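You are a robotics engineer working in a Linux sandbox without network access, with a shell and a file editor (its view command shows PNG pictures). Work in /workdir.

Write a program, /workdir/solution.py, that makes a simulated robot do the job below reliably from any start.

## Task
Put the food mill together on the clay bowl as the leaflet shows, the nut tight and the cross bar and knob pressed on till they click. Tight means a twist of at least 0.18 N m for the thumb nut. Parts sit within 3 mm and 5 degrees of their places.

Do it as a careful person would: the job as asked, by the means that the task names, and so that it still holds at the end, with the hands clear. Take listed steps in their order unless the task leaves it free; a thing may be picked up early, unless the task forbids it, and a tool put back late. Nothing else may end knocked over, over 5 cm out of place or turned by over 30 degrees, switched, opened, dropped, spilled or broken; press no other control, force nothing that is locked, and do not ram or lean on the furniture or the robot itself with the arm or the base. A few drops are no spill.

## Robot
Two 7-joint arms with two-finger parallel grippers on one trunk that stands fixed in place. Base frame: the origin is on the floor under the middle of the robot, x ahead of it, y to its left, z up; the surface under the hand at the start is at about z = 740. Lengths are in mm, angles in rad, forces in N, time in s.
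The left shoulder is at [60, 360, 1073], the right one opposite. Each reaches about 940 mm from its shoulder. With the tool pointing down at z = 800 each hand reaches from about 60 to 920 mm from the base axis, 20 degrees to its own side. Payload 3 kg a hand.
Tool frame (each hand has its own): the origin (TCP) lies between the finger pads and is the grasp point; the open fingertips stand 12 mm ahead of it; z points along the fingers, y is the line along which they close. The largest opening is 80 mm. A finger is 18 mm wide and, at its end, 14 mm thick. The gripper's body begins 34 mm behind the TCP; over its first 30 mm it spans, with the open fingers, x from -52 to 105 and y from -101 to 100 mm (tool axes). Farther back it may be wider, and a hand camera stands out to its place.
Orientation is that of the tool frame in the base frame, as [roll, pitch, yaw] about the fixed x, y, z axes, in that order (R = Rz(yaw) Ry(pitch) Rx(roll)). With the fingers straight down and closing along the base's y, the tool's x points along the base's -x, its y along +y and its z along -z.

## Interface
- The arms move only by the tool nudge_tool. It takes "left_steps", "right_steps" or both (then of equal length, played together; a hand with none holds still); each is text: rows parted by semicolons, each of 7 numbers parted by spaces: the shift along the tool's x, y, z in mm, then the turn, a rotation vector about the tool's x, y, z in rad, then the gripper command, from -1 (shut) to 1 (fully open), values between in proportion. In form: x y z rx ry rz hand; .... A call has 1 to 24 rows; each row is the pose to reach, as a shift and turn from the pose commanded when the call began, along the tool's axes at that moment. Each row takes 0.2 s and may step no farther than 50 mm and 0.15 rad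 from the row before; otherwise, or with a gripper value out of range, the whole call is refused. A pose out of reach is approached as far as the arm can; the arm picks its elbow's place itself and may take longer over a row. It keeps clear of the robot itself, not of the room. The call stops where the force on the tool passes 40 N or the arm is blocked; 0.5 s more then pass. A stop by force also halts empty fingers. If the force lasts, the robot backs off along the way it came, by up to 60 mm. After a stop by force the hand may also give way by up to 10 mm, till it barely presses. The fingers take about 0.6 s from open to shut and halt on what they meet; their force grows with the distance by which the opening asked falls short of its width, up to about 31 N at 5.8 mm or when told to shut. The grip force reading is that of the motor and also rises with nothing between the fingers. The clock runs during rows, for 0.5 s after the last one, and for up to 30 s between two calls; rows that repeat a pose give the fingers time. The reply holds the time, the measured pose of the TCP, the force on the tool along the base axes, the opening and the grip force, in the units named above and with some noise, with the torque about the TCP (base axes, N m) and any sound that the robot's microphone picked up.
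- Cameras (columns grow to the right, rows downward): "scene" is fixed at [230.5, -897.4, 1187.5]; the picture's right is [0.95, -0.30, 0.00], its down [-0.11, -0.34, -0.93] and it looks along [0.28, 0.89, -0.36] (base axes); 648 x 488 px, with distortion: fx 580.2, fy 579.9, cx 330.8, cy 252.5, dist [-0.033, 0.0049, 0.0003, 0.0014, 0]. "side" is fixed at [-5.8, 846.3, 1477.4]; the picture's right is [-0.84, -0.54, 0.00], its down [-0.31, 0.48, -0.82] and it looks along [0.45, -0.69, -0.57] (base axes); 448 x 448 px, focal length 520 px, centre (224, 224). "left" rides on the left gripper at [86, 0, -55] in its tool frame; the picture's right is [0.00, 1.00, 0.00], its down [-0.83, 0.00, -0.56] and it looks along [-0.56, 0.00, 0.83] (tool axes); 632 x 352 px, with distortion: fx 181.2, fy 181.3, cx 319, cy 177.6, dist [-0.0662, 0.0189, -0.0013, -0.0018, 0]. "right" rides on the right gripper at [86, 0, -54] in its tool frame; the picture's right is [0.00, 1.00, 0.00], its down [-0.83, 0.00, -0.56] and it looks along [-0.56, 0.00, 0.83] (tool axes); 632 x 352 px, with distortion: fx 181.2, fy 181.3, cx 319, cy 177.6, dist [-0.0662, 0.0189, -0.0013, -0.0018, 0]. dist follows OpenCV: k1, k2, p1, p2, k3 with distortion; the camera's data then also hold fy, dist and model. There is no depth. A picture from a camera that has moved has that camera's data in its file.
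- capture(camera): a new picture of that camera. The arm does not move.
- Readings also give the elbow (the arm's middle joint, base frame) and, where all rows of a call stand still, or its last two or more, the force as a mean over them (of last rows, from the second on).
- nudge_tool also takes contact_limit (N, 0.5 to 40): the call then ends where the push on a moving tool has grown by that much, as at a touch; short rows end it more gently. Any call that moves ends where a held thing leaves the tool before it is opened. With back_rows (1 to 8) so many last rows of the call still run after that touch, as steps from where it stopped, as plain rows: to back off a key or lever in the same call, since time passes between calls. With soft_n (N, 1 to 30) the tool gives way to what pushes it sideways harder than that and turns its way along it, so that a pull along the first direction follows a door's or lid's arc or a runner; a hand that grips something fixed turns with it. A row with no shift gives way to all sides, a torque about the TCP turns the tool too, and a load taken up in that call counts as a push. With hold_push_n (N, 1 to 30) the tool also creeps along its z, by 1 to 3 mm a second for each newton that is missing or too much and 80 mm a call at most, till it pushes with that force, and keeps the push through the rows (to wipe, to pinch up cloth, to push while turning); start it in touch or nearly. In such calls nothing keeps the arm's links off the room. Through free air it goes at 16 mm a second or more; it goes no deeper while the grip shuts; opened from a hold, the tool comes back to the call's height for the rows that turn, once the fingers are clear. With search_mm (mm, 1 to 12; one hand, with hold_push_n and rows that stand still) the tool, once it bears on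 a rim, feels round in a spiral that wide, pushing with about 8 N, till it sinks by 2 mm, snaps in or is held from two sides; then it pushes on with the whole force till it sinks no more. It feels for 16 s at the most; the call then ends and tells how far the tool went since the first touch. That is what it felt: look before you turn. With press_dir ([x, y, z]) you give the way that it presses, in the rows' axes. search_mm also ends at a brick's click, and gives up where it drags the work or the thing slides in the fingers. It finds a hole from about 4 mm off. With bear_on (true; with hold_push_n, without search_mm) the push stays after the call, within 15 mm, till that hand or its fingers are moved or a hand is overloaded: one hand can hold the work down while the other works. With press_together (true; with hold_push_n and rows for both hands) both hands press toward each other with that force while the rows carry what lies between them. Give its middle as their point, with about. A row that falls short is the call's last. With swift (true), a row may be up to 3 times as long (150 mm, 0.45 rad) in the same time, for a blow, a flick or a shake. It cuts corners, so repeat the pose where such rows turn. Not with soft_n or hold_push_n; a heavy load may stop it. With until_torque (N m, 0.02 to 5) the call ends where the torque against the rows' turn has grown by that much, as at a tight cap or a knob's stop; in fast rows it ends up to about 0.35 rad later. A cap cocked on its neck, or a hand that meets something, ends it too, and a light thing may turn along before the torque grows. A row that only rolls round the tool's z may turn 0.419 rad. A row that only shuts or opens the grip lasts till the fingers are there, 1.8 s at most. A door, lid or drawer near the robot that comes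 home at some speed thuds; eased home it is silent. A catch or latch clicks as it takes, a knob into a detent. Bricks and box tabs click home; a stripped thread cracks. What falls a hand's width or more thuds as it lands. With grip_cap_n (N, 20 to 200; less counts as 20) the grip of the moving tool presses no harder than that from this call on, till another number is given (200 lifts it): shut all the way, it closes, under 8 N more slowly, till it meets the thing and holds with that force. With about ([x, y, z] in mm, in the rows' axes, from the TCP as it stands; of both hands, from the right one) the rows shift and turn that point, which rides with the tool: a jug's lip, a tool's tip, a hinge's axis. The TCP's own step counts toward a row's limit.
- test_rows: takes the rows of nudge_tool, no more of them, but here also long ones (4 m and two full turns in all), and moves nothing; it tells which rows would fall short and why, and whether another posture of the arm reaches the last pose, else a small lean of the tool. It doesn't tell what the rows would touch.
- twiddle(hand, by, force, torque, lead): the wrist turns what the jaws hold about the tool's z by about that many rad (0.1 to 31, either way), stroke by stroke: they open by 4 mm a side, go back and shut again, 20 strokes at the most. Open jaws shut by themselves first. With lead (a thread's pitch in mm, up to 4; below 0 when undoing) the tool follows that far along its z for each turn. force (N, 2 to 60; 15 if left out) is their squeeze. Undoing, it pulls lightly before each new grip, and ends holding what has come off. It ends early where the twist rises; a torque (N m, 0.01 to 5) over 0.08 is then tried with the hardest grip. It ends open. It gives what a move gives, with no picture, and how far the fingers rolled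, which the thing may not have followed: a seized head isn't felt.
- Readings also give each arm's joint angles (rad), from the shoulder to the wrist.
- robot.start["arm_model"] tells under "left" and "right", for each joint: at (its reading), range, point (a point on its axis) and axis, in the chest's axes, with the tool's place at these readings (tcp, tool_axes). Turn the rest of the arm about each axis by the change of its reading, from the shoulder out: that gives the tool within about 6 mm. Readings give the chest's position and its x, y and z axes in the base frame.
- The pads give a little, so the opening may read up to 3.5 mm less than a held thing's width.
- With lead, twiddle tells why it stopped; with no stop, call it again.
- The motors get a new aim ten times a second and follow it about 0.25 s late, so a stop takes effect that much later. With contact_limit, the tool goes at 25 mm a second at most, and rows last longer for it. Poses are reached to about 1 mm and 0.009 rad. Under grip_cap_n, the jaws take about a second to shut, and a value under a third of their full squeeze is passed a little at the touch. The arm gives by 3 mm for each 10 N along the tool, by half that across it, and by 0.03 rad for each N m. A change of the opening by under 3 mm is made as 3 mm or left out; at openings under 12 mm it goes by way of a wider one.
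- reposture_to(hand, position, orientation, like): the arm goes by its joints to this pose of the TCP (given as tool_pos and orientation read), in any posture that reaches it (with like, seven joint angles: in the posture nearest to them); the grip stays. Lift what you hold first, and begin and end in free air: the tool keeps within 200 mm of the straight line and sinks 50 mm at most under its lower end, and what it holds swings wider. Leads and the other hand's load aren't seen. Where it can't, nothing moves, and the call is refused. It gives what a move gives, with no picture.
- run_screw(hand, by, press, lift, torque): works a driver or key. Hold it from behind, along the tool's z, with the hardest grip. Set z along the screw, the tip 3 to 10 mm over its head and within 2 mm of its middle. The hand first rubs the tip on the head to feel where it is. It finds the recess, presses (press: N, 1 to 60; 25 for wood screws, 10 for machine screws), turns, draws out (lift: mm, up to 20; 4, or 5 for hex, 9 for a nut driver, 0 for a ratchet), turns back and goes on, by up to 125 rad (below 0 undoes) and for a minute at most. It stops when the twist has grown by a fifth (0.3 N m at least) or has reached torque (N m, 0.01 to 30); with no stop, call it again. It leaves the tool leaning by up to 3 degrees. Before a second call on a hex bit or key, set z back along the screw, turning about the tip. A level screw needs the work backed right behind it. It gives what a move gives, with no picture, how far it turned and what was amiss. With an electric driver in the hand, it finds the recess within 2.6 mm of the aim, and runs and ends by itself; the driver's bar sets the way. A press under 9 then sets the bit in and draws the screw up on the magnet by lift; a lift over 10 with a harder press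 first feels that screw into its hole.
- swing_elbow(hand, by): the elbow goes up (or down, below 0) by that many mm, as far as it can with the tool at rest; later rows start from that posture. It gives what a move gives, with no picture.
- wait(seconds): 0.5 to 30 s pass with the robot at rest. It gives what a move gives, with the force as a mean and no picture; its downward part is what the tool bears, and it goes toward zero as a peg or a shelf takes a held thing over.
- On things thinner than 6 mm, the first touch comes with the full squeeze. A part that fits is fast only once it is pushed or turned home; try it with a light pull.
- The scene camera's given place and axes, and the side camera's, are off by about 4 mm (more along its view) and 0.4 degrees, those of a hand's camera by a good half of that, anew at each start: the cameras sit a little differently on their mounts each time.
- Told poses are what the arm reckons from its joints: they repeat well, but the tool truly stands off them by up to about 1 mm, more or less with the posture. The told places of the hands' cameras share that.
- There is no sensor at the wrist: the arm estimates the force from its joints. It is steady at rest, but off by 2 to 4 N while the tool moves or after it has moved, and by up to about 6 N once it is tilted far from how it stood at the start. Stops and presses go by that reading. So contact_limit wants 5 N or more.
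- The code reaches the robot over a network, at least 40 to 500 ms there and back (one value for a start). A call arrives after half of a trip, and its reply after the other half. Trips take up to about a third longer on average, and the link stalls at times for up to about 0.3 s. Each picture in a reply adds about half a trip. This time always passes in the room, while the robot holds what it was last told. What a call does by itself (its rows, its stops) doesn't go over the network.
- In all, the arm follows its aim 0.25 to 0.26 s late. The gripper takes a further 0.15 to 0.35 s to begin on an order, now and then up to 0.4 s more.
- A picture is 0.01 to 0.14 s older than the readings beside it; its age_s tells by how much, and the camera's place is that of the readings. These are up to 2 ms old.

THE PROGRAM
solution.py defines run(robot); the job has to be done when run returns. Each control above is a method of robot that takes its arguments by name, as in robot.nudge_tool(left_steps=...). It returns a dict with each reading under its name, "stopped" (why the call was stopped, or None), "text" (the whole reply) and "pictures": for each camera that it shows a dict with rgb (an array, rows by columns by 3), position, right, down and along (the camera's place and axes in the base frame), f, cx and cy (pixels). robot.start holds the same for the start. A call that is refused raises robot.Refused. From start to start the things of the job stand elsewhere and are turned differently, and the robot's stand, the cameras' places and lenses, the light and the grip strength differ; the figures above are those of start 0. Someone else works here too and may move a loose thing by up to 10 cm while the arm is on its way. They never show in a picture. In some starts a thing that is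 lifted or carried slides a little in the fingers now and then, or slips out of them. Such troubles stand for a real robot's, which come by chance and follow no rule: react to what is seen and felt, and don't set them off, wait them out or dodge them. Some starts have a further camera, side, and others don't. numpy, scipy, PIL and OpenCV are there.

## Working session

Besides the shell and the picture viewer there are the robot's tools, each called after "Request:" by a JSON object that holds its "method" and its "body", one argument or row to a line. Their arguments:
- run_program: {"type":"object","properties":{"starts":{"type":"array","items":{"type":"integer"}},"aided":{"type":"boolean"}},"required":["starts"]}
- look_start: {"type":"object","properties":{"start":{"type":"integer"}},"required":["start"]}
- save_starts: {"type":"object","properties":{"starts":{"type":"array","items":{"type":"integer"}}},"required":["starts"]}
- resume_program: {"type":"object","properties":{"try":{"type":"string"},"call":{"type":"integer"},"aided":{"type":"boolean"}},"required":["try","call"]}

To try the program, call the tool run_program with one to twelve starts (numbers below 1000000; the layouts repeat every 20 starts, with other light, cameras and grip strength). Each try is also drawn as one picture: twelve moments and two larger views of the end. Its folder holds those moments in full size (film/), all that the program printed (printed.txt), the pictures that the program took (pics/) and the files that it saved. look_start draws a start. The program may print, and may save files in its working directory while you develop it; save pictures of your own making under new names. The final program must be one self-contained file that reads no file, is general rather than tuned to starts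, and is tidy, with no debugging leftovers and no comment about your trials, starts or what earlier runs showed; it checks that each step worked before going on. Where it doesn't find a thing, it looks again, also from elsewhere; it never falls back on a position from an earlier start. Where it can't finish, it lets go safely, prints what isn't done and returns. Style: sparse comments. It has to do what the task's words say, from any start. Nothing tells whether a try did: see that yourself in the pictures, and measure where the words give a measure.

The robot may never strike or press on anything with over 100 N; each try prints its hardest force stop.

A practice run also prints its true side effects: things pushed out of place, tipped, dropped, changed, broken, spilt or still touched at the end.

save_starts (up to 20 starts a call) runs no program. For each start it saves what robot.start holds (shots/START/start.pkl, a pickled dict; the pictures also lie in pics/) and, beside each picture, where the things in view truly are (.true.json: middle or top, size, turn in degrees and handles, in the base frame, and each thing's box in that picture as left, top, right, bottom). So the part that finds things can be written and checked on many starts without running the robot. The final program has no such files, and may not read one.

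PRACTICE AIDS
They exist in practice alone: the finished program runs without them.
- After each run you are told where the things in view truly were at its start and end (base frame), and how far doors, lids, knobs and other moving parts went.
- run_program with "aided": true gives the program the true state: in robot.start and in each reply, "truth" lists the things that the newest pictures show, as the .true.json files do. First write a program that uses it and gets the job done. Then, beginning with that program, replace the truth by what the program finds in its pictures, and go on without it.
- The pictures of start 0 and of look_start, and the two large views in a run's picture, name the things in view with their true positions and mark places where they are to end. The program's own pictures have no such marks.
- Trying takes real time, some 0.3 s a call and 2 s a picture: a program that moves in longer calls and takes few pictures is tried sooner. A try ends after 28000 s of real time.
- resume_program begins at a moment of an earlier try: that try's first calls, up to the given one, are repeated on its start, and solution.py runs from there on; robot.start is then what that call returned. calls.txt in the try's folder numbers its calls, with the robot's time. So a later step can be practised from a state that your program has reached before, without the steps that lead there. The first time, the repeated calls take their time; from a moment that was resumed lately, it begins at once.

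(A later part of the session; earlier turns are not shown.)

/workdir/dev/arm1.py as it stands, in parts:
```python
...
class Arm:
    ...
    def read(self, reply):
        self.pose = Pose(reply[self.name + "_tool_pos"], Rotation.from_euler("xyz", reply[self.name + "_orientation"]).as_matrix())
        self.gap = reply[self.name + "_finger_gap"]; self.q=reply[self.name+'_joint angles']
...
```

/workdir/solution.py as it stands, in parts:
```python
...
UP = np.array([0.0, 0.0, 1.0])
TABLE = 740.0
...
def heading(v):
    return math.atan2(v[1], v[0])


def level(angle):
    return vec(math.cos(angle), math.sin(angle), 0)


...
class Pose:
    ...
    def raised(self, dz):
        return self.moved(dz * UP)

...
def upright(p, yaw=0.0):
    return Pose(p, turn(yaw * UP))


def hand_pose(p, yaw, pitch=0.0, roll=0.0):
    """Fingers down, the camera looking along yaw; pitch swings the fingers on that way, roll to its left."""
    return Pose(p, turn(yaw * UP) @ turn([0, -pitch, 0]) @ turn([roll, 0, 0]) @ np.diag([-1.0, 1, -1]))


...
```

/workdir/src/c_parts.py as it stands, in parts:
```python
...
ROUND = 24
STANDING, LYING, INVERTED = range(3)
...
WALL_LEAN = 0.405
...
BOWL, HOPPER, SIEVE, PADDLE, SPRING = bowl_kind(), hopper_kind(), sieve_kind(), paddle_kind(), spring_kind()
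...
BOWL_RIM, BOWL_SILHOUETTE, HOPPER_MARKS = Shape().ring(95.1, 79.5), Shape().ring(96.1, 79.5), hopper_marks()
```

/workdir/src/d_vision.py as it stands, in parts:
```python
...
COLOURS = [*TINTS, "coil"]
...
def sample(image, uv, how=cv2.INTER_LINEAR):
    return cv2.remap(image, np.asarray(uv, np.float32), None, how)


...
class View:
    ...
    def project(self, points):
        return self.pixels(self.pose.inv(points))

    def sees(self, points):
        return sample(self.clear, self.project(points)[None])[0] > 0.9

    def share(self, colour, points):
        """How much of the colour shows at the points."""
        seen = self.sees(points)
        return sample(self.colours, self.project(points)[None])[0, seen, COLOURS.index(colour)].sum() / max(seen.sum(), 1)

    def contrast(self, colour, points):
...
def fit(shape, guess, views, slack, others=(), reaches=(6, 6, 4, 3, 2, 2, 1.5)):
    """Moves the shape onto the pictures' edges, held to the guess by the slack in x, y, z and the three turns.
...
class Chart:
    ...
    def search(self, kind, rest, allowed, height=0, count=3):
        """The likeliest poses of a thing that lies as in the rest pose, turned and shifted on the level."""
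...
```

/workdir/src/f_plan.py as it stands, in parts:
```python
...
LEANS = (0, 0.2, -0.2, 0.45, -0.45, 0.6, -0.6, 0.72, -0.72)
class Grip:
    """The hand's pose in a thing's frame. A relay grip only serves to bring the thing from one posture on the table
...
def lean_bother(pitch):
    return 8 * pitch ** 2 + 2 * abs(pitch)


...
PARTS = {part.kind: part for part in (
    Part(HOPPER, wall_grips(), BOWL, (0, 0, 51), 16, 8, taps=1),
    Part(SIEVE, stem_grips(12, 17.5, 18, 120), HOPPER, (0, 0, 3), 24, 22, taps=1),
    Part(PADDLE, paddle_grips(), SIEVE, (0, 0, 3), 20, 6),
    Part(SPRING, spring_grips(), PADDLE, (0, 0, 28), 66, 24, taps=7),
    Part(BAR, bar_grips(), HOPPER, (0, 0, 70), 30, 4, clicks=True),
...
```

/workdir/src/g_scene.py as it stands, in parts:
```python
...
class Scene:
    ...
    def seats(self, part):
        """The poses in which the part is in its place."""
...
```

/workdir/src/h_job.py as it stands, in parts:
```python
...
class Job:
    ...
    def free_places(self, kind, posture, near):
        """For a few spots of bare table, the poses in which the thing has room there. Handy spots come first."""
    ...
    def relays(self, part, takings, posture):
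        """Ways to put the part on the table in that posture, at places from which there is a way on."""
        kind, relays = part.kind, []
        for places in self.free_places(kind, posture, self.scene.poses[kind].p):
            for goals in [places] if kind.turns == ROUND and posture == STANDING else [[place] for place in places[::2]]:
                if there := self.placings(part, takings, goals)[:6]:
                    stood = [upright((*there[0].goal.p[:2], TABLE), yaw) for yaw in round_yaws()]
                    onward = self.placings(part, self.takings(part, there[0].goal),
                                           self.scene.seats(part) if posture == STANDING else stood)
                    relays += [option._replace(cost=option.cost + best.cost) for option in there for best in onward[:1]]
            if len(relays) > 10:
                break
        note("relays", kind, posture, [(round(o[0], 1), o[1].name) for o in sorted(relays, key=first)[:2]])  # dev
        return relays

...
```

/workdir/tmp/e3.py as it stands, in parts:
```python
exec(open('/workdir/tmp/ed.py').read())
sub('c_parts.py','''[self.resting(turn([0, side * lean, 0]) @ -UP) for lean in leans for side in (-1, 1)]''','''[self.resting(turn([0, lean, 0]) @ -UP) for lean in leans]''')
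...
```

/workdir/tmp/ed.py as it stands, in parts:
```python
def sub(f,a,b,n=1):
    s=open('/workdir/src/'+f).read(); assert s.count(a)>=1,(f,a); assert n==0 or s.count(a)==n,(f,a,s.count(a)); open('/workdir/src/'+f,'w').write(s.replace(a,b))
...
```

```bash
cd /workdir && cat src/f_plan.py src/g_scene.py src/g_screw.py
```

```text
# ---------------------------------------------------------------- grips and clearance

LEANS = (0, 0.2, -0.2, 0.45, -0.45, 0.6, -0.6, 0.72, -0.72)


class Grip:
    """The hand's pose in a thing's frame. A relay grip only serves to bring the thing from one posture on the table
    to another.

    Where the hand has no room, it lets go by drop above the seat, or with the thing aslant on the table.
    """

    def __init__(self, pose, width, bother, relay=None, drop=0.0, aslant=0.0, play=13):
        self.pose, self.width, self.bother, self.drop, self.aslant = pose, width, bother, drop, aslant
        self.final, (self.takes, self.leaves) = relay is None, relay or (STANDING, STANDING)
        self.opening = max(width, 11) + play


class Part:
    """A thing's grips, and its seat in its base's frame.

    It may first touch at lead above the seat, has gone in at leeway, and is tried at so many taps round its aim.
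    """

    def __init__(self, kind, grips, base, seat, lead, leeway, taps=16, clicks=False):
        self.kind, self.grips, self.base, self.seat = kind, grips, base, upright(seat)
        self.lead, self.leeway, self.taps, self.clicks = lead, leeway, taps, clicks

    def release(self, grip, goal):
        """The part's pose at the moment when it is let go."""
        if not on_table(goal):
            return goal.raised(grip.drop)
        hand = goal.R @ grip.pose.R
        pose = goal.moved(spin=-grip.aslant * np.sign(hand[2, 0]) * hand[:, 1])
        return pose.raised(TABLE - self.kind.lowest(pose))


def on_table(pose):
    return pose.p[2] < TABLE + 45


def round_yaws():
    return np.linspace(0, 2 * math.pi, ROUND, endpoint=False)


def lean_bother(pitch):
    return 8 * pitch ** 2 + 2 * abs(pitch)


def stem_grips(width, z, drop=0.0, drop_per_lean=0.0):
    grips = []
    for yaw, pitch in itertools.product(round_yaws(), LEANS):
        fall = drop + drop_per_lean * abs(pitch)
        relay = None if fall < 40 else (STANDING, STANDING)
        grips.append(Grip(hand_pose((0, 0, z + 2 * abs(pitch)), yaw, pitch), width, lean_bother(pitch), relay, fall))
    return grips


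def tipping_grips(kind, posture, width, aslant, places):
    """Slanting grips that turn a fallen thing into the next better posture."""
    return [Grip(backed(hand_pose((0, 0, z), heading(kind.rests[LYING].R[2]) + flip, pitch), back), width, 0,
                 (posture, posture - 1), aslant=aslant) for flip in (0, math.pi) for z, back, pitch in places]


def lying_grips(kind, width, z):
    """Grips from above, across the thing or end to end, that get it out of a corner."""
    rest, length, grips = kind.rests[LYING], 2 * kind.middle[2], []
    holds = [(rest((0, 0, z)), 0, width)] + [(rest(kind.middle), math.pi / 2, length)] * (kind is not PADDLE)
    for (place, skew, span), flip, pitch, (lift, play) in itertools.product(holds, (0, math.pi), LEANS, ((0, 13), (4, 7))):
        hand = hand_pose((*place[:2], TABLE + 13.5 + lift + 6 * abs(pitch)), heading(rest.R[:, 2]) + skew + flip, pitch)
        grips.append(Grip(rest.inv @ hand, span, lean_bother(pitch) + skew + lift / 2, (LYING, LYING), play=play))
    return grips


def flat_grips(width, places, relay=None):
    return [Grip(hand_pose((x, 0, z + 6 * abs(pitch)), yaw, pitch), width, bother + lean_bother(pitch), relay)
            for x, z, bother in places for yaw in (0, math.pi) for pitch in LEANS]


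def bar_grips():
    return (flat_grips(24, [(0, 8.5, 0), (0, 13, 1), (22, 13, 3), (-22, 13, 3)])
            + flat_grips(24, [(x, 12.5, abs(x) / 20) for x in (-85, -55, 55, 85)], (STANDING, STANDING)))


def crank_grips():
    by_pin = [Grip(hand_pose((CRANK_PIN, 0, 22 + 2 * abs(pitch)), side * math.pi / 2 + skew, pitch), 8,
                   2 + 2 * abs(pitch) + abs(skew), (STANDING, STANDING))
              for side in (-1, 1) for skew in (0, -0.3, 0.3) for pitch in LEANS]
    return by_pin + flat_grips(18, [(26, 13.5, 0), (36, 13.5, 0.2), (46, 13.5, 0.6), (30, 15.5, 1)])


def wall_grips():
    return [Grip(hand_pose(78.2 * level(a) + 57 * UP, a + side * math.pi / 2, 0, side * WALL_LEAN), 3.8, abs(math.cos(a)))
            for a in np.radians([*range(30, 151, 15), 210, 225, 240, 300, 315, 330]) for side in (-1, 1)]


def paddle_grips():
    return (stem_grips(12, 64) + lying_grips(PADDLE, 12, 70)
            + tipping_grips(PADDLE, LYING, 12, 0.45, [(70, 4, -1.45), (70, 4, 1.3)]))


def spring_grips():
    return (stem_grips(19.4, 22, 20, 30) + lying_grips(SPRING, 19.4, 18)
            + tipping_grips(SPRING, LYING, 19.4, 0.2, [(20, 6, -1.1), (24, 6, -1.2), (24, 8, 0.8)]))


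def nut_grips():
    return (stem_grips(25.4, 14) + lying_grips(NUT, 25.4, 9.5)
            + tipping_grips(NUT, LYING, 25.4, 0.3, [(14, 4, -1.1), (14, 5, 0.8)])
            + tipping_grips(NUT, INVERTED, 25.4, 0.3, [(-1, 0, -2.67), (-2, 0, 2.37)]))


def knob_grips():
    return (stem_grips(31, 28) + lying_grips(KNOB, 31, 28)
            + tipping_grips(KNOB, LYING, 31, 0, [(28, 3, -0.95), (28, 3, 0.6)])
            + tipping_grips(KNOB, INVERTED, 23.5, 0.5, [(5, 0, -2.6), (5, 0, 2.35)]))


PARTS = {part.kind: part for part in (
    Part(HOPPER, wall_grips(), BOWL, (0, 0, 51), 16, 8, taps=1),
    Part(SIEVE, stem_grips(12, 17.5, 18, 120), HOPPER, (0, 0, 3), 24, 22, taps=1),
    Part(PADDLE, paddle_grips(), SIEVE, (0, 0, 3), 20, 6),
    Part(SPRING, spring_grips(), PADDLE, (0, 0, 28), 66, 24, taps=7),
    Part(BAR, bar_grips(), HOPPER, (0, 0, 70), 30, 4, clicks=True),
    Part(CRANK, crank_grips(), PADDLE, (0, 0, 74), 20, 3.5),
    Part(NUT, nut_grips(), PADDLE, (0, 0, 88), 6, 2.2),
    Part(KNOB, knob_grips(), CRANK, (CRANK_PIN, 0, 8), 20, 9, clicks=True))}
MILL_BY_BAR = Part(BAR, flat_grips(24, [(-55, 13.5, 0), (55, 13.5, 0)]), HOPPER, (0, 0, 70), 0, 0)


def box_gap(points, low, high):
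    return math.sqrt((np.maximum(np.maximum(low - points, points - high), 0) ** 2).sum(1).min(initial=1e6))


def clearance(arm, tool, opening, cloud):
    """How far the fingertips, and the rest of the hand and the forearm, stay from the cloud and the table."""
    half = opening / 2
    boxes = np.array([((-9.5, half, -6), (9.5, half + 14, 10)), ((-10.5, half + 7, -34), (10.5, half + 27, -9)),
                      ((-26, 0, -100), (26, 102, -34)), ((-52, 0, -85), (-26, 25, -42)),
                      ((26, 0, -105), (80, 8, -66)), ((-50, 0, -250), (70, 90, -102))])
    elbow, wrist, _ = arm.skeleton(tool)
    balls = [(tool((93, 0, -66)), 20)] + [(wrist + way * unit(elbow - wrist), 66) for way in (0, 90, 180)]
    points = tool.inv(cloud)
    points = points[(np.abs(points[:, :2]) < 150).all(1) & (points[:, 2] < 60)]
    points[:, 1] = np.abs(points[:, 1])
    up = tool.R[2] * (1, -np.sign(tool.R[2, 1]), 1)
    gaps = [min(box_gap(points, *span), tool.p[2] + (span * up).min(0).sum() - TABLE) for span in boxes]
    for centre, radius in balls:
        near = cloud[cloud[:, 2] > centre[2] - radius - 50]
        gaps.append(min(box_gap(near, centre, centre), centre[2] - TABLE) - radius)
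    return min(gaps[:2]), min(gaps[2:])


def strain(arm, tool, opening, cloud):
    """How awkward the pose is: infinite where it is out of reach or too close to anything."""
    ease = min(arm.skeleton(pose)[2] for pose in (tool, tool.raised(70)))
    if ease < 0 or tool.R[2, 2] > -0.3:
        return math.inf
    tips = body = math.inf
    for pose in (tool, *(backed(tool, 45).raised(above) for above in (0, 45, 90))):
        tips, body = np.minimum((tips, body), clearance(arm, pose, opening, cloud))
        if tips < 1 or body < 4:
            return math.inf
    return 25 / (ease + 8) + 2 / min(tips, 5) + 15 / min(body, 40) + (1 + tool.R[2, 2])


def holding_poses(shaft, towards):
    """The hand that forks the crank's pin, and the one that turns the nut, for the paddle at shaft."""
    fork = hand_pose(shaft + 72 * level(towards) + 99 * UP, towards + math.pi, 1.05)
    return fork, hand_pose(shaft + 101.5 * UP, towards)


# ---------------------------------------------------------------- the scene

THINGS = (BOWL, HOPPER, BOARD, LEAFLET, BAR, SIEVE, PADDLE, KNOB, NUT, CRANK, SPRING)
SURE = 0.52


def twins(kind, pose):
    """Poses that look the same as this one, as far as its grips don't cover them."""
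    if kind.posture(pose) == INVERTED:
        return [pose @ upright((0, 0, 0), yaw) for yaw in round_yaws()]
    reverse = pose @ Pose(2 * kind.middle * UP, turn([math.pi, 0, 0]))
    return [pose, reverse] if kind is SPRING and kind.posture(pose) == LYING else [pose]


def alike(kind, pose, reference):
    """Of the poses that look the same as this one, the nearest to the reference."""
    pose = max(twins(kind, pose), key=lambda twin: twin.R[:, 2] @ reference.R[:, 2])
    twist = (pose.inv @ reference).yaw
    return pose @ upright((0, 0, 0), twist - (kind.turns < ROUND) * wrap(twist, 2 * math.pi / kind.turns))


def measure_hold(kind, held, views):
    """The thing's pose in the tool's frame, and its support. Where it has slid, it has done so downward."""
    down = views[-1].tool.R.T @ -UP
    plumb = Pose(R=turn([0, -math.atan2(down[0], down[2]), 0]))
    views, held = [view.from_tool(plumb) for view in views], plumb @ held
    spin, roll = 0.05 if kind is PADDLE else 0.02, 0.01 if kind in (BAR, CRANK) else 0.05
    snug = fit(kind.shape, held, views, (0.5, 0.4, 0.5, 0.01, 0.02, spin), reaches=(4, 3, 2, 2, 1.5))
    size = np.linalg.norm(held(kind.bulk), axis=1).max()
    slack = (2 if kind is HOPPER else 0.15, 0.5, 4, roll, 0.1, spin)
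    starts = [Pose((0, 0, z), turn([a * min(2 * roll, 10 / size), b * min(0.2, 12 / size), 0])) @ held
              for z in (0, 4, 8, 12) for a in (0, -1, 1) for b in (0, -1, 1)]
    rough = sorted((fit(kind.shape, start, views[-1:], slack, reaches=(8, 6, 4, 3, 2)) for start in starts), key=first)
    slid = max((fit(kind.shape, pose, views, slack, reaches=(3, 2, 1.5)) for _, pose in rough[-6:]), key=first)
    note("hold", kind, held, snug, slid)  # dev
    support, pose = slid if slid[0] > snug[0] + 0.04 else snug
    return support, plumb.inv @ pose


def fit_hopper(guess, views, others):
    """The hopper's rings fit in any yaw, and the rim's two edges are easily taken for each other: both take a search."""
    def by_marks(yaw):
        support, found = fit(HOPPER_MARKS, rings @ upright((0, 0, 0), yaw), views, (0, 0, 0, 0, 0, 0.03), others, (3, 2))
        return support + 0.3 * standout("green", found(HOPPER.patch[::7]), views) - 0.05 * abs(yaw), found

    rings = fit(HOPPER.shape, guess, views, (5, 5, 1, 0.004, 0.004, 0), others)[1]
    for span in (0.3, math.pi):
        rating, pose = max(map(by_marks, np.arange(-span, span, 0.03)), key=first)
        if rating > 0.42:
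            break
    starts = [pose] + [pose.moved(4 * level(a)) for a in round_yaws()[::4]]
    return max((fit(HOPPER.shape, start, views, (5, 5, 1, 0.004, 0.004, 0.03), others) for start in starts), key=first)


class Scene:
    """Where the things were last seen or may be, which of them belong to the mill by now, and which are fast on it."""

    def __init__(self):
        self.poses, self.hunches, self.mill, self.fast = {}, {}, [], set()
        self.table, self.hopper_yaw = None, 0.0

    def cloud(self, near=None, without=(), poses=None):
        poses = {**self.poses, **(poses or {})}
        points = np.vstack([np.zeros((0, 3))] + [pose(k.bulk) for k, pose in poses.items() if k not in without])
        return points if near is None else points[np.linalg.norm(points[:, :2] - near[:2], axis=1) < 420]

    def loose_top(self, carried):
        """The top of the tallest thing that someone may have moved meanwhile."""
        return self.cloud(without=(LEAFLET, carried, *self.mill))[:, 2].max(initial=TABLE + 20)

    def others(self, kind):
        return [(other.shape, self.poses[other]) for other in self.mill if other is not kind]

    def over_bowl(self, pose):
        return BOWL in self.poses and norm((pose.p - self.poses[BOWL].p)[:2]) < 100 and pose.p[2] > TABLE + 45

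    def seats(self, part):
        """The poses in which the part is in its place."""
        kind = part.kind
        if part.base not in (BOWL, *self.mill):
            return []
        place = (self.poses[part.base] @ part.seat).p
        yaw = self.hopper_yaw if kind is HOPPER else self.poses[HOPPER].yaw
        if kind is BAR:
            place[:2] = (place[:2] + self.poses[PADDLE].p[:2]) / 2
        if kind is CRANK:
            yaw += wrap(self.poses[PADDLE].yaw - yaw, math.pi / 2)
        return [upright(place, yaw + 2 * math.pi * k / kind.turns) for k in range(kind.turns)]

    def seat_like(self, part, pose):
        return min(self.seats(part), key=lambda seat: seat.apart(pose)[1])

    def search(self, kind, chart, known):
        allowed = chart.cover(self.table, 4)
        for other in known:
            similar = other.colour == kind.colour or (kind is SPRING and other is not BOARD)
            if other is not kind and other not in self.mill[1:] and (similar or other in (BOWL, HOPPER, LEAFLET)):
                allowed &= ~chart.cover(self.poses[other](other.bulk * (0.8 if other is BOWL else 1)), 4)
        rating, pose = find(kind, chart, allowed, self.poses.get(BOARD), self.poses.get(kind))
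        note("search", kind, rating, pose)  # dev
        return rating >= SURE, pose

    def survey(self, views):
        if self.mill:
            with contextlib.suppress(Trouble):
                self.spot_mill(nearest_views(views, self.poses[HOPPER].p))
        chart = Chart(views, (150, -700), (1150, 800))
        if self.table is None:
            self.table = chart.places(np.argwhere(chart.table_top()))
        known, self.hunches = list(self.mill), {}
        for kind in (kind for kind in THINGS if kind not in self.mill):
            sure, pose = self.search(kind, chart, known)
            if sure:
                self.poses[kind] = pose
                known.append(kind)
            else:
                self.hunches[kind] = pose
        self.poses = {kind: self.poses[kind] for kind in known}

    def spot(self, kind, views):
        """Looks for a loose thing round its last place. The newest view has to show it, too."""
        middle = self.poses[kind](kind.middle)[:2]
        sure, pose = self.search(kind, Chart(views, middle - 160, middle + 160), self.poses)
        if not sure:
            return False
        if kind is SPRING:
            pose = fit(kind.shape, pose, views, (3, 3, 0.1, 0.003, 0.003, 0.1))[1]
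        self.poses[kind] = pose
        return judge(kind, pose, views[-1:], np.zeros(6), reaches=(2,))[0] > 0.7 * SURE

    def spot_mill(self, views):
        """Measures the hopper on the bowl, and takes the parts in it along."""
        last, others = self.poses[HOPPER], self.others(HOPPER)
        fits = [fit_hopper(last, views, others)]
        if fits[0][0] < 0.33:
            chart = Chart(views, last.p[:2] - 160, last.p[:2] + 160)
            guesses = chart.search(HOPPER, upright(last.p * UP), np.ones(chart.size, bool))
            fits += [fit_hopper(guess, views, others) for _, guess in guesses]
        support, pose = max(fits, key=first)
        note("mill", HOPPER, support, pose)  # dev
        if support < 0.25:
            raise Trouble("the mill is not where it was")
        shift = upright(pose.p, pose.yaw) @ last.inv
        for kind in self.mill:
            if kind is not BOWL or norm(pose.p - last.p) > 15:
                self.poses[kind] = shift @ self.poses[kind]

    def refine(self, kind, views):
        """Measures a part of the mill that has some play."""
        slack = (0.7, 0.7, 0.3, 0.003, 0.003, 0.05)
        support, pose = fit(kind.shape, self.poses[kind], views, slack, self.others(kind), (4, 3, 2, 2, 1.5))
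        note("refine", kind, support, pose)  # dev
        if support > 0.25:
            self.poses[kind] = pose

    def paddle_off_centre(self, views):
        """The way from the paddle's shaft to the hopper's middle."""
        self.refine(PADDLE, views)
        return (self.poses[HOPPER].p - self.poses[PADDLE].p) * (1, 1, 0)

    def mill_off_centre(self, views):
        """The way from the hopper's middle to the bowl's. The silhouette tells the rim's outer edge from its inner."""
        hopper = self.poses[HOPPER]
        slack, others = (5, 5, 0.3, 0.003, 0.003, 0.01), [(HOPPER.shape, hopper)]
        pose = upright(hopper.p - PARTS[HOPPER].seat.p)
        pose = fit(BOWL_SILHOUETTE, pose, [view.silhouettes() for view in views], slack, others, (10, 8, 6, 4, 3, 2))[1]
        support, pose = fit(BOWL_RIM, pose, views, slack, others, (2, 1.5, 1.5))
        note("bowl", BOWL, support, pose, pose.p - hopper.p)  # dev
        if support < 0.2:
            raise Trouble("the bowl does not show under the hopper")
        self.poses[BOWL] = pose
        return (pose.p - hopper.p) * (1, 1, 0)

    def inspect(self, part, views):
        """Tells whether the part shows in its place: True, False where it sits askew, None where it doesn't show.

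        The sieve, steel in steel, shows by hiding the bowl's clay.
        """
        kind = part.kind
        if kind is not HOPPER:
            self.spot_mill(views)
        seat = self.seat_like(part, self.poses[kind]).raised(-6 * (kind is NUT and kind in self.fast))
        fits = [fit(kind.shape, seat.raised(lift), views, (2, 2, 2, 0.03, 0.03, 0.1), self.others(kind))
                for lift in ((0,) if kind is SPRING else (0, -6, 7, 14))]
        support, pose = max(fits, key=lambda found: found[0] - 0.004 * abs(found[1].p[2] - seat.p[2]))
        if kind is SIEVE:
            rating = support - 2 * np.mean([view.share("clay", pose(0.75 * kind.patch)) for view in views])
        else:
            rating = support + standout(kind.colour, pose(kind.patch), views)
        note("inspect", kind, support, rating, seat, pose)  # dev
        if rating < (0.57 if kind is SPRING else 0.33):
            return None
        if kind is SPRING:
            pose = seat
        off = pose.p - seat.p
        sunk = -8 if kind is NUT else -4
        sits = norm(off[:2]) < (11 if kind is HOPPER else 4.5) and sunk < off[2] < 4 and pose.tilt < 0.07
        sits = bool(sits and (kind is not BAR or pose.apart(seat)[1] < 0.08))
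        self.poses[kind] = upright((*pose.p[:2], seat.p[2]), pose.yaw) if sits else pose
        return sits


# ---------------------------------------------------------------- screwing the nut on

STROKE, BACK_ROLL, SHAFT_PLAY = 0.73, 0.35, 0.1
SNUG, CLAMPING, TIGHT = 0.15, 0.22, 0.28


class Screwing:
    """The holder has the crank's pin between its fingers, and the turner works the nut stroke by stroke."""

    def __init__(self, holder, turner, wrench, outward):
        self.holder, self.turner, self.wrench, self.outward = holder, turner, wrench, outward
        self.strokes, self.unloaded = 0, 0.0

    def bearing(self):
        """The twist on the nut shows in the force of the pin on the holder."""
        return self.holder.reading("force") @ np.cross(self.outward, UP) * CRANK_PIN / 1000

    def swing(self, angle):
        self.turner.roll_to(self.wrench.raised(-min(0.2 * self.strokes, 1.5)).moved(spin=angle * UP))

    def take(self, angle, squeeze=200):
        self.strokes += 1
        if self.strokes > 65:
            raise Trouble("the nut does not get tight")
        self.swing(angle)
        self.unloaded = self.bearing()
        self.turner.jaws(SHUT, grip_cap_n=squeeze)
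        if self.turner.gap < 20:
            raise Trouble("the nut is not on its stud")

    def turn(self, steps, enough):
        """Turns the nut on by a stroke, or till it resists enough. Tells the greatest twist."""
        twists = []
        for _ in range(steps):
            stopped = self.turner.roll(2 * STROKE / steps, until_torque=0.6)
            twists.append(self.bearing() - self.unloaded)
            if stopped or twists[-1] > enough:
                break
        note("stroke", self.strokes, twists, self.holder.gap)  # dev
        return max(twists)

    def push(self, way):
        for arm, sign in ((self.turner, 1), (self.holder, -1)):
            arm.nudge([arm.aim.moved(sign * way * self.outward)])

    def run_down(self):
        twist = 0
        while twist < SNUG:
            self.take(STROKE, squeeze=20)
            twist = self.turn(2, SNUG)
            self.turner.jaws(33)

    def square_crank(self):
        """The nut has dragged the shaft to the end of its play in the crank, so it is eased and run down anew.

        A roll back takes the shaft to the other end, a short one on to the middle, and a push wedges it there.
        """
        for _ in range(2):
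            self.take(-STROKE)
            self.turner.roll(-2 * STROKE, until_torque=0.6)
            self.turner.jaws(33)
        self.holder.jaws(SHUT, grip_cap_n=20)
        twist = 0
        while twist < CLAMPING:
            self.take(STROKE - BACK_ROLL)
            self.turner.roll(-BACK_ROLL - SHAFT_PLAY)
            self.turner.roll(SHAFT_PLAY)
            self.push(4)
            twist = self.turn(6, CLAMPING)
            self.push(-4)
            self.turner.jaws(33)
        self.holder.jaws(13)

    def pull_tight(self):
        """The nut counts as tight once it has resisted several strokes running: one bite may ease off again.

        The mill creeps under the load, and a swing of the barely open fingers round the nut brings it back.
        """
        twists = [0.0]
        while min(twists[-3:]) < TIGHT and min(twists[-5:]) < CLAMPING:
            self.swing(-STROKE)
            self.take(STROKE)
            twists.append(self.turn(8, TIGHT))
            self.turner.jaws(28)
```

```bash
cd /workdir && cat tmp/ed.py; awk 'length>120 && !/# dev$/ {print FILENAME":"FNR": "length": "$0}' src/*.py; python3 -m pyflakes --version 2>&1 | head -1; cat dev/hooks.py dev/drop.py dev/fast.py
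```

```text
def sub(f,a,b,n=1):
    s=open('/workdir/src/'+f).read(); assert s.count(a)>=1,(f,a); assert n==0 or s.count(a)==n,(f,a,s.count(a)); open('/workdir/src/'+f,'w').write(s.replace(a,b))
def cut(f,a,b,new):
    s=open('/workdir/src/'+f).read(); i=s.index(a); j=s.index(b,i) if b else len(s); open('/workdir/src/'+f,'w').write(s[:i]+new+s[j:])
src/c_parts.py:114: 124:         bulk += [[r * level(start + a) + (2.1 + 8.4 * a) * UP for r in range(15, 51, 5) for a in np.linspace(0, 2, r // 2)]]
src/d_vision.py:96: 122:         return sample(self.colours, self.project(points)[None])[0, seen, COLOURS.index(colour)].sum() / max(seen.sum(), 1)
src/f_plan.py:71: 123:     for (place, skew, span), flip, pitch, (lift, play) in itertools.product(holds, (0, math.pi), LEANS, ((0, 13), (4, 7))):
src/f_plan.py:95: 122:     return [Grip(hand_pose(78.2 * level(a) + 57 * UP, a + side * math.pi / 2, 0, side * WALL_LEAN), 3.8, abs(math.cos(a)))
src/g_scene.py:43: 121:     """The hopper's rings fit in any yaw, and the rim's two edges are easily taken for each other: both take a search."""
src/g_scene.py:45: 121:         support, found = fit(HOPPER_MARKS, rings @ upright((0, 0, 0), yaw), views, (0, 0, 0, 0, 0, 0.03), others, (3, 2))
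src/h_job.py:156: 122:         cloud = np.vstack([scene.cloud(without=[kind])] + [seat(HOPPER.bulk) for seat in scene.seats(PARTS[HOPPER])])[::3]
src/h_job.py:186: 121:             for goals in [places] if kind.turns == ROUND and posture == STANDING else [[place] for place in places[::2]]:
src/h_job.py:527: 122:         """The cross bar looks the same from both sides but clicks only one way up. The other hand takes its underside."""
python3.13: No module named pyflakes
import pickle,time
LOG=[]; OUT=open('log.txt','w'); JOB=[None]; TRUTH={}; NCALL=[0]
NAMES={'clay bowl':'bowl','mill hopper':'hopper','sieve disc':'sieve','mill paddle':'paddle','mill spring':'spring','cross bar':'bar','crank arm':'crank','thumb nut':'nut','crank knob':'knob','instruction leaflet':'leaflet','wide drying board':'board'}
def fmt(x):
    if isinstance(x,Pose):
        z=x.R[:,2]*np.sign(x.R[2,2]); yaw=x.yaw if x.R[2,2]>0 else Pose(R=x.R@DOWN).yaw
        return '(%.1f %.1f %.1f y%.1f t%.1f,%.1f)'%(*x.p,math.degrees(yaw),math.degrees(z[0]),math.degrees(z[1]))
    if isinstance(x,Kind): return x.name
    if isinstance(x,(float,np.floating)): return '%.2f'%x
    if isinstance(x,(tuple,list,np.ndarray)): return '['+' '.join(fmt(v) for v in x)+']'
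    return str(x)
def true_of(kind):
    t=TRUTH.get(kind.name)
    if not t: return ''
    c=np.array(t['centre'],float); y=math.radians(t['yaw']); m={'hopper':(0,-42.5),'crank':(33.7,0)}.get(kind.name,(0,0)); c[:2]-=turn(y*UP)[:2,:2]@m
    return ' TRUE(%.1f %.1f %.0f y%.0f t%s)'%(c[0],c[1],t['foot_top_z'][0],t['yaw'],t['tilt'])
def note(*a):
    t=JOB[0].arms[0].readings['time_s']; k=[x for x in a if isinstance(x,Kind)]
    print('%6.1f #%d'%(t,NCALL[0]),*map(fmt,a),true_of(k[0]) if k and a[0] not in('hold','options','relays') else '',file=OUT,flush=True)
    LOG.append(dict(tag='note',n=NCALL[0],a=plain(a)))
def plain(x): return (x.p,x.R) if isinstance(x,Pose) else x.name if isinstance(x,(Kind,Arm)) else [plain(v) for v in x] if isinstance(x,(list,tuple)) else x
def log_call(arm,poses,options,reply):
    ex=[l[:200] for l in reply['text'].split('\n') if not l.startswith(('left_','right_','chest','time_s','left joints','right joints'))]
    w,a=arm.pose.apart(poses[-1])
    print('      . %6.1f #%d %s n%d %s err %.1f %.3f gap %.1f F%s E%.0f/%.0f %s %s'%(reply['time_s'],NCALL[0],arm.name[0],len(poses),fmt(arm.pose),w,a,arm.gap,reply[arm.name+'_force'],reply[arm.name+'_elbow'][2],reply[arm.name+'_elbow'][2]-arm.skeleton(arm.pose)[0][2],options or '',ex or ''),file=OUT,flush=True)
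class Spy:
    def __init__(s,r): s._r=r; s.start=r.start; s.Refused=r.Refused
    def __getattr__(s,n):
        f=getattr(s._r,n)
        def g(**k):
            NCALL[0]+=1; r=f(**k)
            if n=='capture':
                for t in r.get('truth') or []: TRUTH[NAMES[t['name']]]=t
                a=[a for a in JOB[0].arms if a.name==k['camera']]
                if a: a=a[0]; LOG.append(dict(tag='pic',n=NCALL[0],cam=a.name,pic=r['pictures'][a.name],p=a.pose.p,R=a.pose.R,gap=a.gap,truth=r.get('truth'),load=a.load and a.load.kind.name,held=a.load and (a.held.p,a.held.R)))
            return r
        return g
_Job,_run=Job,run
def Job(robot):
    JOB[0]=_Job(robot); return JOB[0]
def run(robot):
    t0=time.process_time()
    try: _run(Spy(robot))
    finally:
        pickle.dump(LOG+[dict(tag='cal',arms={a.name:(a.mount.p,a.bias,a.tint) for a in JOB[0].arms})],open('log.pkl','wb')); print('cpu %.0f'%(time.process_time()-t0))
import random
_nudge=Arm.nudge; DROPS={}; START={}
def nudge(self, poses, **options):
    if not DROPS:
        rnd=random.Random(int(self.readings['left_tool_pos'][0]*1000+self.readings['right_tool_pos'][1]*10+self.robot.start['pictures']['left']['rgb'].sum()))
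        DROPS['x']=0
        for k in DROP_KINDS: DROPS[k]=rnd.uniform(*DROP_RANGE)
    if self.load and not options and self.opening==SHUT and self.load.kind in DROPS:
        k=self.load.kind; s=START.setdefault(k,self.aim.p)
        for i,p in enumerate(poses):
            if norm(p.p-s)>DROPS[k] and not JOB[0].scene.over_bowl(p):
                d=DROPS.pop(k); poses=poses[:i+4]
                (key,rows),=self.rows(poses).items(); rows=rows.split('; ')
                rows=[r if j<i else ' '.join(r.split()[:6]+['%.3f'%((self.grip.width+8)/40-1)]) for j,r in enumerate(rows)]
                self.readings.update(self.robot.nudge_tool(**{key:'; '.join(rows)})); self.aim=self.pose
                note('INJECT',k,d,self.pose)
                return _nudge(self,[self.aim]*3)
    return _nudge(self, poses, **options)
Arm.nudge=nudge
DROP_KINDS=(HOPPER,SIEVE,PADDLE,SPRING,BAR,CRANK,NUT,KNOB); DROP_RANGE=(60,200)
def _tighten(self): self.scene.fast.add(NUT); self.scene.poses[NUT]=self.scene.poses[NUT]
_Job.tighten=_tighten
_Job.centre_mill=lambda self: None
_inspect=Scene.inspect
Scene.inspect=lambda s,part,views: True if part.kind is NUT and NUT in s.fast else _inspect(s,part,views)
```

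```bash
cd /workdir && cat > tmp/e1.py <<'EOF'
exec(open('/workdir/tmp/ed.py').read())
sub('c_parts.py','''        bulk += [[r * level(start + a) + (2.1 + 8.4 * a) * UP for r in range(15, 51, 5) for a in np.linspace(0, 2, r // 2)]]
''','''        bulk.append([r * level(start + a) + (2.1 + 8.4 * a) * UP
                     for r in range(15, 51, 5) for a in np.linspace(0, 2, r // 2)])
''')
sub('d_vision.py','''        seen = self.sees(points)
        return sample(self.colours, self.project(points)[None])[0, seen, COLOURS.index(colour)].sum() / max(seen.sum(), 1)
''','''        shares = sample(self.colours, self.project(points)[None])[0, self.sees(points), COLOURS.index(colour)]
        return shares.sum() / max(len(shares), 1)
''')
sub('f_plan.py','''    for (place, skew, span), flip, pitch, (lift, play) in itertools.product(holds, (0, math.pi), LEANS, ((0, 13), (4, 7))):
        hand = hand_pose((*place[:2], TABLE + 13.5 + lift + 6 * abs(pitch)), heading(rest.R[:, 2]) + skew + flip, pitch)
        grips.append(Grip(rest.inv @ hand, span, lean_bother(pitch) + skew + lift / 2, (LYING, LYING), play=play))
''','''    for (place, skew, span), flip, pitch in itertools.product(holds, (0, math.pi), LEANS):
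        hand = hand_pose((*place[:2], TABLE + 13.5 + 6 * abs(pitch)), heading(rest.R[:, 2]) + skew + flip, pitch)
        grips += [Grip(rest.inv @ hand.raised(lift), span, lean_bother(pitch) + skew + lift / 2, (LYING, LYING),
                       play=play) for lift, play in ((0, 13), (4, 7))]
''')
sub('f_plan.py','''    return [Grip(hand_pose(78.2 * level(a) + 57 * UP, a + side * math.pi / 2, 0, side * WALL_LEAN), 3.8, abs(math.cos(a)))
            for a in np.radians([*range(30, 151, 15), 210, 225, 240, 300, 315, 330]) for side in (-1, 1)]
''','''    bearings = np.radians([*range(30, 151, 15), 210, 225, 240, 300, 315, 330])
    return [Grip(hand_pose(78.2 * level(a) + 57 * UP, a + side * math.pi / 2, 0, side * WALL_LEAN), 3.8,
                 abs(math.cos(a))) for a in bearings for side in (-1, 1)]
''')
sub('g_scene.py','''    """The hopper's rings fit in any yaw, and the rim's two edges are easily taken for each other: both take a search."""
    def by_marks(yaw):
        support, found = fit(HOPPER_MARKS, rings @ upright((0, 0, 0), yaw), views, (0, 0, 0, 0, 0, 0.03), others, (3, 2))
''','''    """The hopper's rings fit in any yaw, and the rim's two edges are easily confused: both take a search."""
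    def by_marks(yaw):
        start = rings @ upright((0, 0, 0), yaw)
        support, found = fit(HOPPER_MARKS, start, views, (0, 0, 0, 0, 0, 0.03), others, (3, 2))
''')
sub('h_job.py','''        cloud = np.vstack([scene.cloud(without=[kind])] + [seat(HOPPER.bulk) for seat in scene.seats(PARTS[HOPPER])])[::3]
''','''        mill = [seat(HOPPER.bulk) for seat in scene.seats(PARTS[HOPPER])]
        cloud = np.vstack([scene.cloud(without=[kind]), *mill])[::3]
''')
sub('h_job.py','''        kind, relays = part.kind, []
        for places in self.free_places(kind, posture, self.scene.poses[kind].p):
            for goals in [places] if kind.turns == ROUND and posture == STANDING else [[place] for place in places[::2]]:
''','''        kind, relays = part.kind, []
        any_yaw = kind.turns == ROUND and posture == STANDING
        for places in self.free_places(kind, posture, self.scene.poses[kind].p):
            for goals in [places] if any_yaw else [[place] for place in places[::2]]:
''')
sub('h_job.py','''"""The cross bar looks the same from both sides but clicks only one way up. The other hand takes its underside."""''',
 '''"""The cross bar looks alike on both sides but clicks only one way up: the other hand takes it from below."""''')
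EOF
python3 tmp/e1.py && awk 'length>120 && !/# dev$/ {print FILENAME":"FNR": "length}' src/*.py; python3 dev/build.py final && grep -n "note(\|log_call\|# dev" solution.py; python3 - <<'EOF'
import ast,re
src=open('/workdir/solution.py').read()
t=ast.parse(src)
defs=set()
for n in ast.walk(t):
    if isinstance(n,(ast.FunctionDef,ast.ClassDef)): defs.add(n.name)
    if isinstance(n,ast.Name) and isinstance(n.ctx,ast.Store): defs.add(n.id)
    if isinstance(n,ast.Attribute) and isinstance(n.ctx,ast.Store): defs.add(n.attr)
    if isinstance(n,ast.arg): defs.add(n.arg)
print([d for d in defs if len(re.findall(r'\b'+re.escape(d)+r'\b',src))<2])
# unused locals
for f in ast.walk(t):
    if isinstance(f,ast.FunctionDef):
        st={n.id for n in ast.walk(f) if isinstance(n,ast.Name) and isinstance(n.ctx,ast.Store)}|{a.arg for a in f.args.args}
        ld={n.id for n in ast.walk(f) if isinstance(n,ast.Name) and isinstance(n.ctx,ast.Load)}
        u=st-ld-{'_','self'}
        if u: print(f.name,u)
EOF
```

```text
1977 lines
['__call__', '__matmul__']
```

Request:
{"method": "run_program", "body": {
  "starts": [100,101,102,113,114]
}}

```text
start 100: the program ran to its end; ended at 1037 s after 620 calls; force stops 0; side effects: none; picture: runs/049_start100/film.png
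truly, at the start (base frame, mm): clay bowl middle [462.0, 95.0, 781.0], turned -90.0 degrees; mill hopper middle [576.0, 420.0, 780.0], turned -176.0 degrees; sieve disc middle [353.0, 308.0, 750.0], turned -17.0 degrees; mill paddle middle [580.0, -110.0, 786.0], turned -90.0 degrees; mill spring middle [275.0, -259.0, 757.0], turned 86.0 degrees; crank arm middle [664.0, -91.0, 753.0], turned -77.0 degrees; cross bar middle [468.0, -207.0, 759.0], turned -96.0 degrees; thumb nut middle [551.0, -404.0, 747.0], turned 120.0 degrees; crank knob middle [618.0, -319.0, 759.0], turned -21.0 degrees; instruction leaflet middle [826.0, -193.0, 873.0], turned -90.0 degrees; wide drying board middle [426.0, -223.0, 748.0], turned -96.0 degrees
truly, at the end (base frame, mm): clay bowl middle [464.0, 95.0, 781.0], turned -91.0 degrees; mill hopper middle [423.0, 85.0, 832.0], turned -76.0 degrees; sieve disc middle [465.0, 95.0, 805.0], turned 25.0 degrees; mill paddle middle [465.0, 94.0, 843.0], turned -78.0 degrees; mill spring middle [465.0, 94.0, 843.0], turned -22.0 degrees; crank arm middle [472.0, 62.0, 884.0], turned -77.0 degrees; cross bar middle [464.0, 95.0, 865.0], turned -76.0 degrees; thumb nut middle [465.0, 94.0, 887.0], turned 17.0 degrees; crank knob middle [480.0, 29.0, 898.0], turned -7.0 degrees
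The food mill stands assembled on the bowl.

start 101: the program ran to its end; ended at 1071 s after 618 calls; force stops 0; side effects: none; picture: runs/049_start101/film.png
truly, at the start (base frame, mm): clay bowl middle [524.0, 185.0, 781.0], turned -94.0 degrees; mill hopper middle [593.0, 486.0, 780.0], turned -148.0 degrees; sieve disc middle [330.0, 330.0, 750.0], turned -91.0 degrees; mill paddle middle [551.0, -16.0, 786.0], turned 107.0 degrees; mill spring middle [335.0, 148.0, 757.0], turned -89.0 degrees; crank arm middle [301.0, 210.0, 753.0], turned -26.0 degrees; cross bar middle [415.0, -85.0, 759.0], turned -97.0 degrees; thumb nut middle [638.0, -147.0, 747.0], turned 99.0 degrees; crank knob middle [550.0, -222.0, 759.0], turned 24.0 degrees; instruction leaflet middle [820.0, -144.0, 873.0], turned -89.0 degrees; wide drying board middle [373.0, -100.0, 748.0], turned -97.0 degrees
truly, at the end (base frame, mm): clay bowl middle [524.0, 185.0, 781.0], turned -94.0 degrees; mill hopper middle [564.0, 197.0, 832.0], turned 106.0 degrees; sieve disc middle [523.0, 185.0, 805.0], turned 14.0 degrees; mill paddle middle [523.0, 185.0, 843.0], turned 105.0 degrees; mill spring middle [523.0, 184.0, 843.0], turned 17.0 degrees; crank arm middle [514.0, 217.0, 884.0], turned 106.0 degrees; cross bar middle [523.0, 185.0, 865.0], turned -74.0 degrees; thumb nut middle [523.0, 185.0, 887.0], turned 73.0 degrees; crank knob middle [505.0, 250.0, 898.0], turned 130.0 degrees
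Trying again: the paddle slipped out of the fingers.
The food mill stands assembled on the bowl.

start 102: the program ran to its end; ended at 1150 s after 605 calls; force stops 0; side effects: none; picture: runs/049_start102/film.png
truly, at the start (base frame, mm): clay bowl middle [533.0, 32.0, 781.0], turned -88.0 degrees; mill hopper middle [698.0, 329.0, 780.0], turned -163.0 degrees; sieve disc middle [342.0, 299.0, 750.0], turned 175.0 degrees; mill paddle middle [348.0, 7.0, 786.0], turned 25.0 degrees; mill spring middle [420.0, -395.0, 757.0], turned -95.0 degrees; crank arm middle [676.0, -19.0, 753.0], turned 95.0 degrees; cross bar middle [437.0, -202.0, 759.0], turned -88.0 degrees; thumb nut middle [537.0, -308.0, 747.0], turned 138.0 degrees; crank knob middle [326.0, -454.0, 759.0], turned -103.0 degrees; instruction leaflet middle [747.0, -328.0, 873.0], turned -100.0 degrees; wide drying board middle [398.0, -223.0, 748.0], turned -88.0 degrees
truly, at the end (base frame, mm): clay bowl middle [533.0, 32.0, 781.0], turned -88.0 degrees; mill hopper middle [575.0, 32.0, 832.0], turned 90.0 degrees; sieve disc middle [532.0, 33.0, 805.0], turned 55.0 degrees; mill paddle middle [532.0, 32.0, 843.0], turned 86.0 degrees; mill spring middle [533.0, 33.0, 843.0], turned 20.0 degrees; crank arm middle [534.0, 66.0, 884.0], turned 87.0 degrees; cross bar middle [533.0, 32.0, 865.0], turned -90.0 degrees; thumb nut middle [532.0, 32.0, 887.0], turned 99.0 degrees; crank knob middle [536.0, 100.0, 898.0], turned 77.0 degrees
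Trying again: the fingers missed the crank.
The food mill stands assembled on the bowl.

start 113: the program ran to its end; ended at 936 s after 569 calls; force stops 0; side effects: none; picture: runs/049_start113/film.png
truly, at the start (base frame, mm): clay bowl middle [673.0, 138.0, 781.0], turned -90.0 degrees; mill hopper middle [738.0, 450.0, 780.0], turned 57.0 degrees; sieve disc middle [441.0, 266.0, 750.0], turned 76.0 degrees; mill paddle middle [622.0, -66.0, 786.0], turned -87.0 degrees; mill spring middle [724.0, -124.0, 757.0], turned 51.0 degrees; crank arm middle [395.0, -107.0, 768.0], turned -67.0 degrees; cross bar middle [474.0, -90.0, 759.0], turned -88.0 degrees; thumb nut middle [301.0, -196.0, 747.0], turned -129.0 degrees; crank knob middle [603.0, -191.0, 759.0], turned -28.0 degrees; instruction leaflet middle [872.0, -234.0, 873.0], turned -88.0 degrees; wide drying board middle [434.0, -112.0, 748.0], turned -88.0 degrees
truly, at the end (base frame, mm): clay bowl middle [673.0, 138.0, 781.0], turned -90.0 degrees; mill hopper middle [714.0, 149.0, 832.0], turned 104.0 degrees; sieve disc middle [672.0, 139.0, 805.0], turned -60.0 degrees; mill paddle middle [672.0, 139.0, 843.0], turned -77.0 degrees; mill spring middle [672.0, 138.0, 843.0], turned 76.0 degrees; crank arm middle [665.0, 172.0, 884.0], turned 103.0 degrees; cross bar middle [673.0, 139.0, 865.0], turned -76.0 degrees; thumb nut middle [672.0, 139.0, 887.0], turned 115.0 degrees; crank knob middle [657.0, 205.0, 898.0], turned -148.0 degrees
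Trying again: the knob has shifted in the fingers.
The food mill stands assembled on the bowl.

start 114: the program ran to its end; ended at 1361 s after 876 calls; force stops 0; side effects: none; picture: runs/049_start114/film.png
truly, at the start (base frame, mm): clay bowl middle [456.0, -5.0, 781.0], turned -178.0 degrees; mill hopper middle [669.0, 332.0, 780.0], turned 46.0 degrees; sieve disc middle [379.0, 180.0, 750.0], turned 112.0 degrees; mill paddle middle [661.0, 7.0, 786.0], turned -146.0 degrees; mill spring middle [370.0, -154.0, 764.0], turned -176.0 degrees; crank arm middle [431.0, -292.0, 767.0], turned -122.0 degrees; cross bar middle [487.0, -243.0, 759.0], turned -88.0 degrees; thumb nut middle [647.0, -218.0, 747.0], turned 158.0 degrees; crank knob middle [537.0, -501.0, 759.0], turned 25.0 degrees; wide drying board middle [447.0, -264.0, 748.0], turned -88.0 degrees; instruction leaflet middle [821.0, -389.0, 873.0], turned -96.0 degrees
truly, at the end (base frame, mm): clay bowl middle [456.0, -4.0, 781.0], turned -177.0 degrees; mill hopper middle [414.0, 0.0, 832.0], turned -97.0 degrees; sieve disc middle [456.0, -4.0, 805.0], turned -97.0 degrees; mill paddle middle [455.0, -4.0, 843.0], turned 82.0 degrees; mill spring middle [456.0, -4.0, 843.0], turned 86.0 degrees; crank arm middle [451.0, -37.0, 884.0], turned -97.0 degrees; cross bar middle [456.0, -5.0, 865.0], turned -97.0 degrees; thumb nut middle [455.0, -4.0, 887.0], turned 76.0 degrees; crank knob middle [446.0, -71.0, 898.0], turned 19.0 degrees; wide drying board middle [448.0, -264.0, 748.0], turned -88.0 degrees
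Trying again: the knob does not go on.
Trying again: the knob does not go on.
The food mill stands assembled on the bowl.
```

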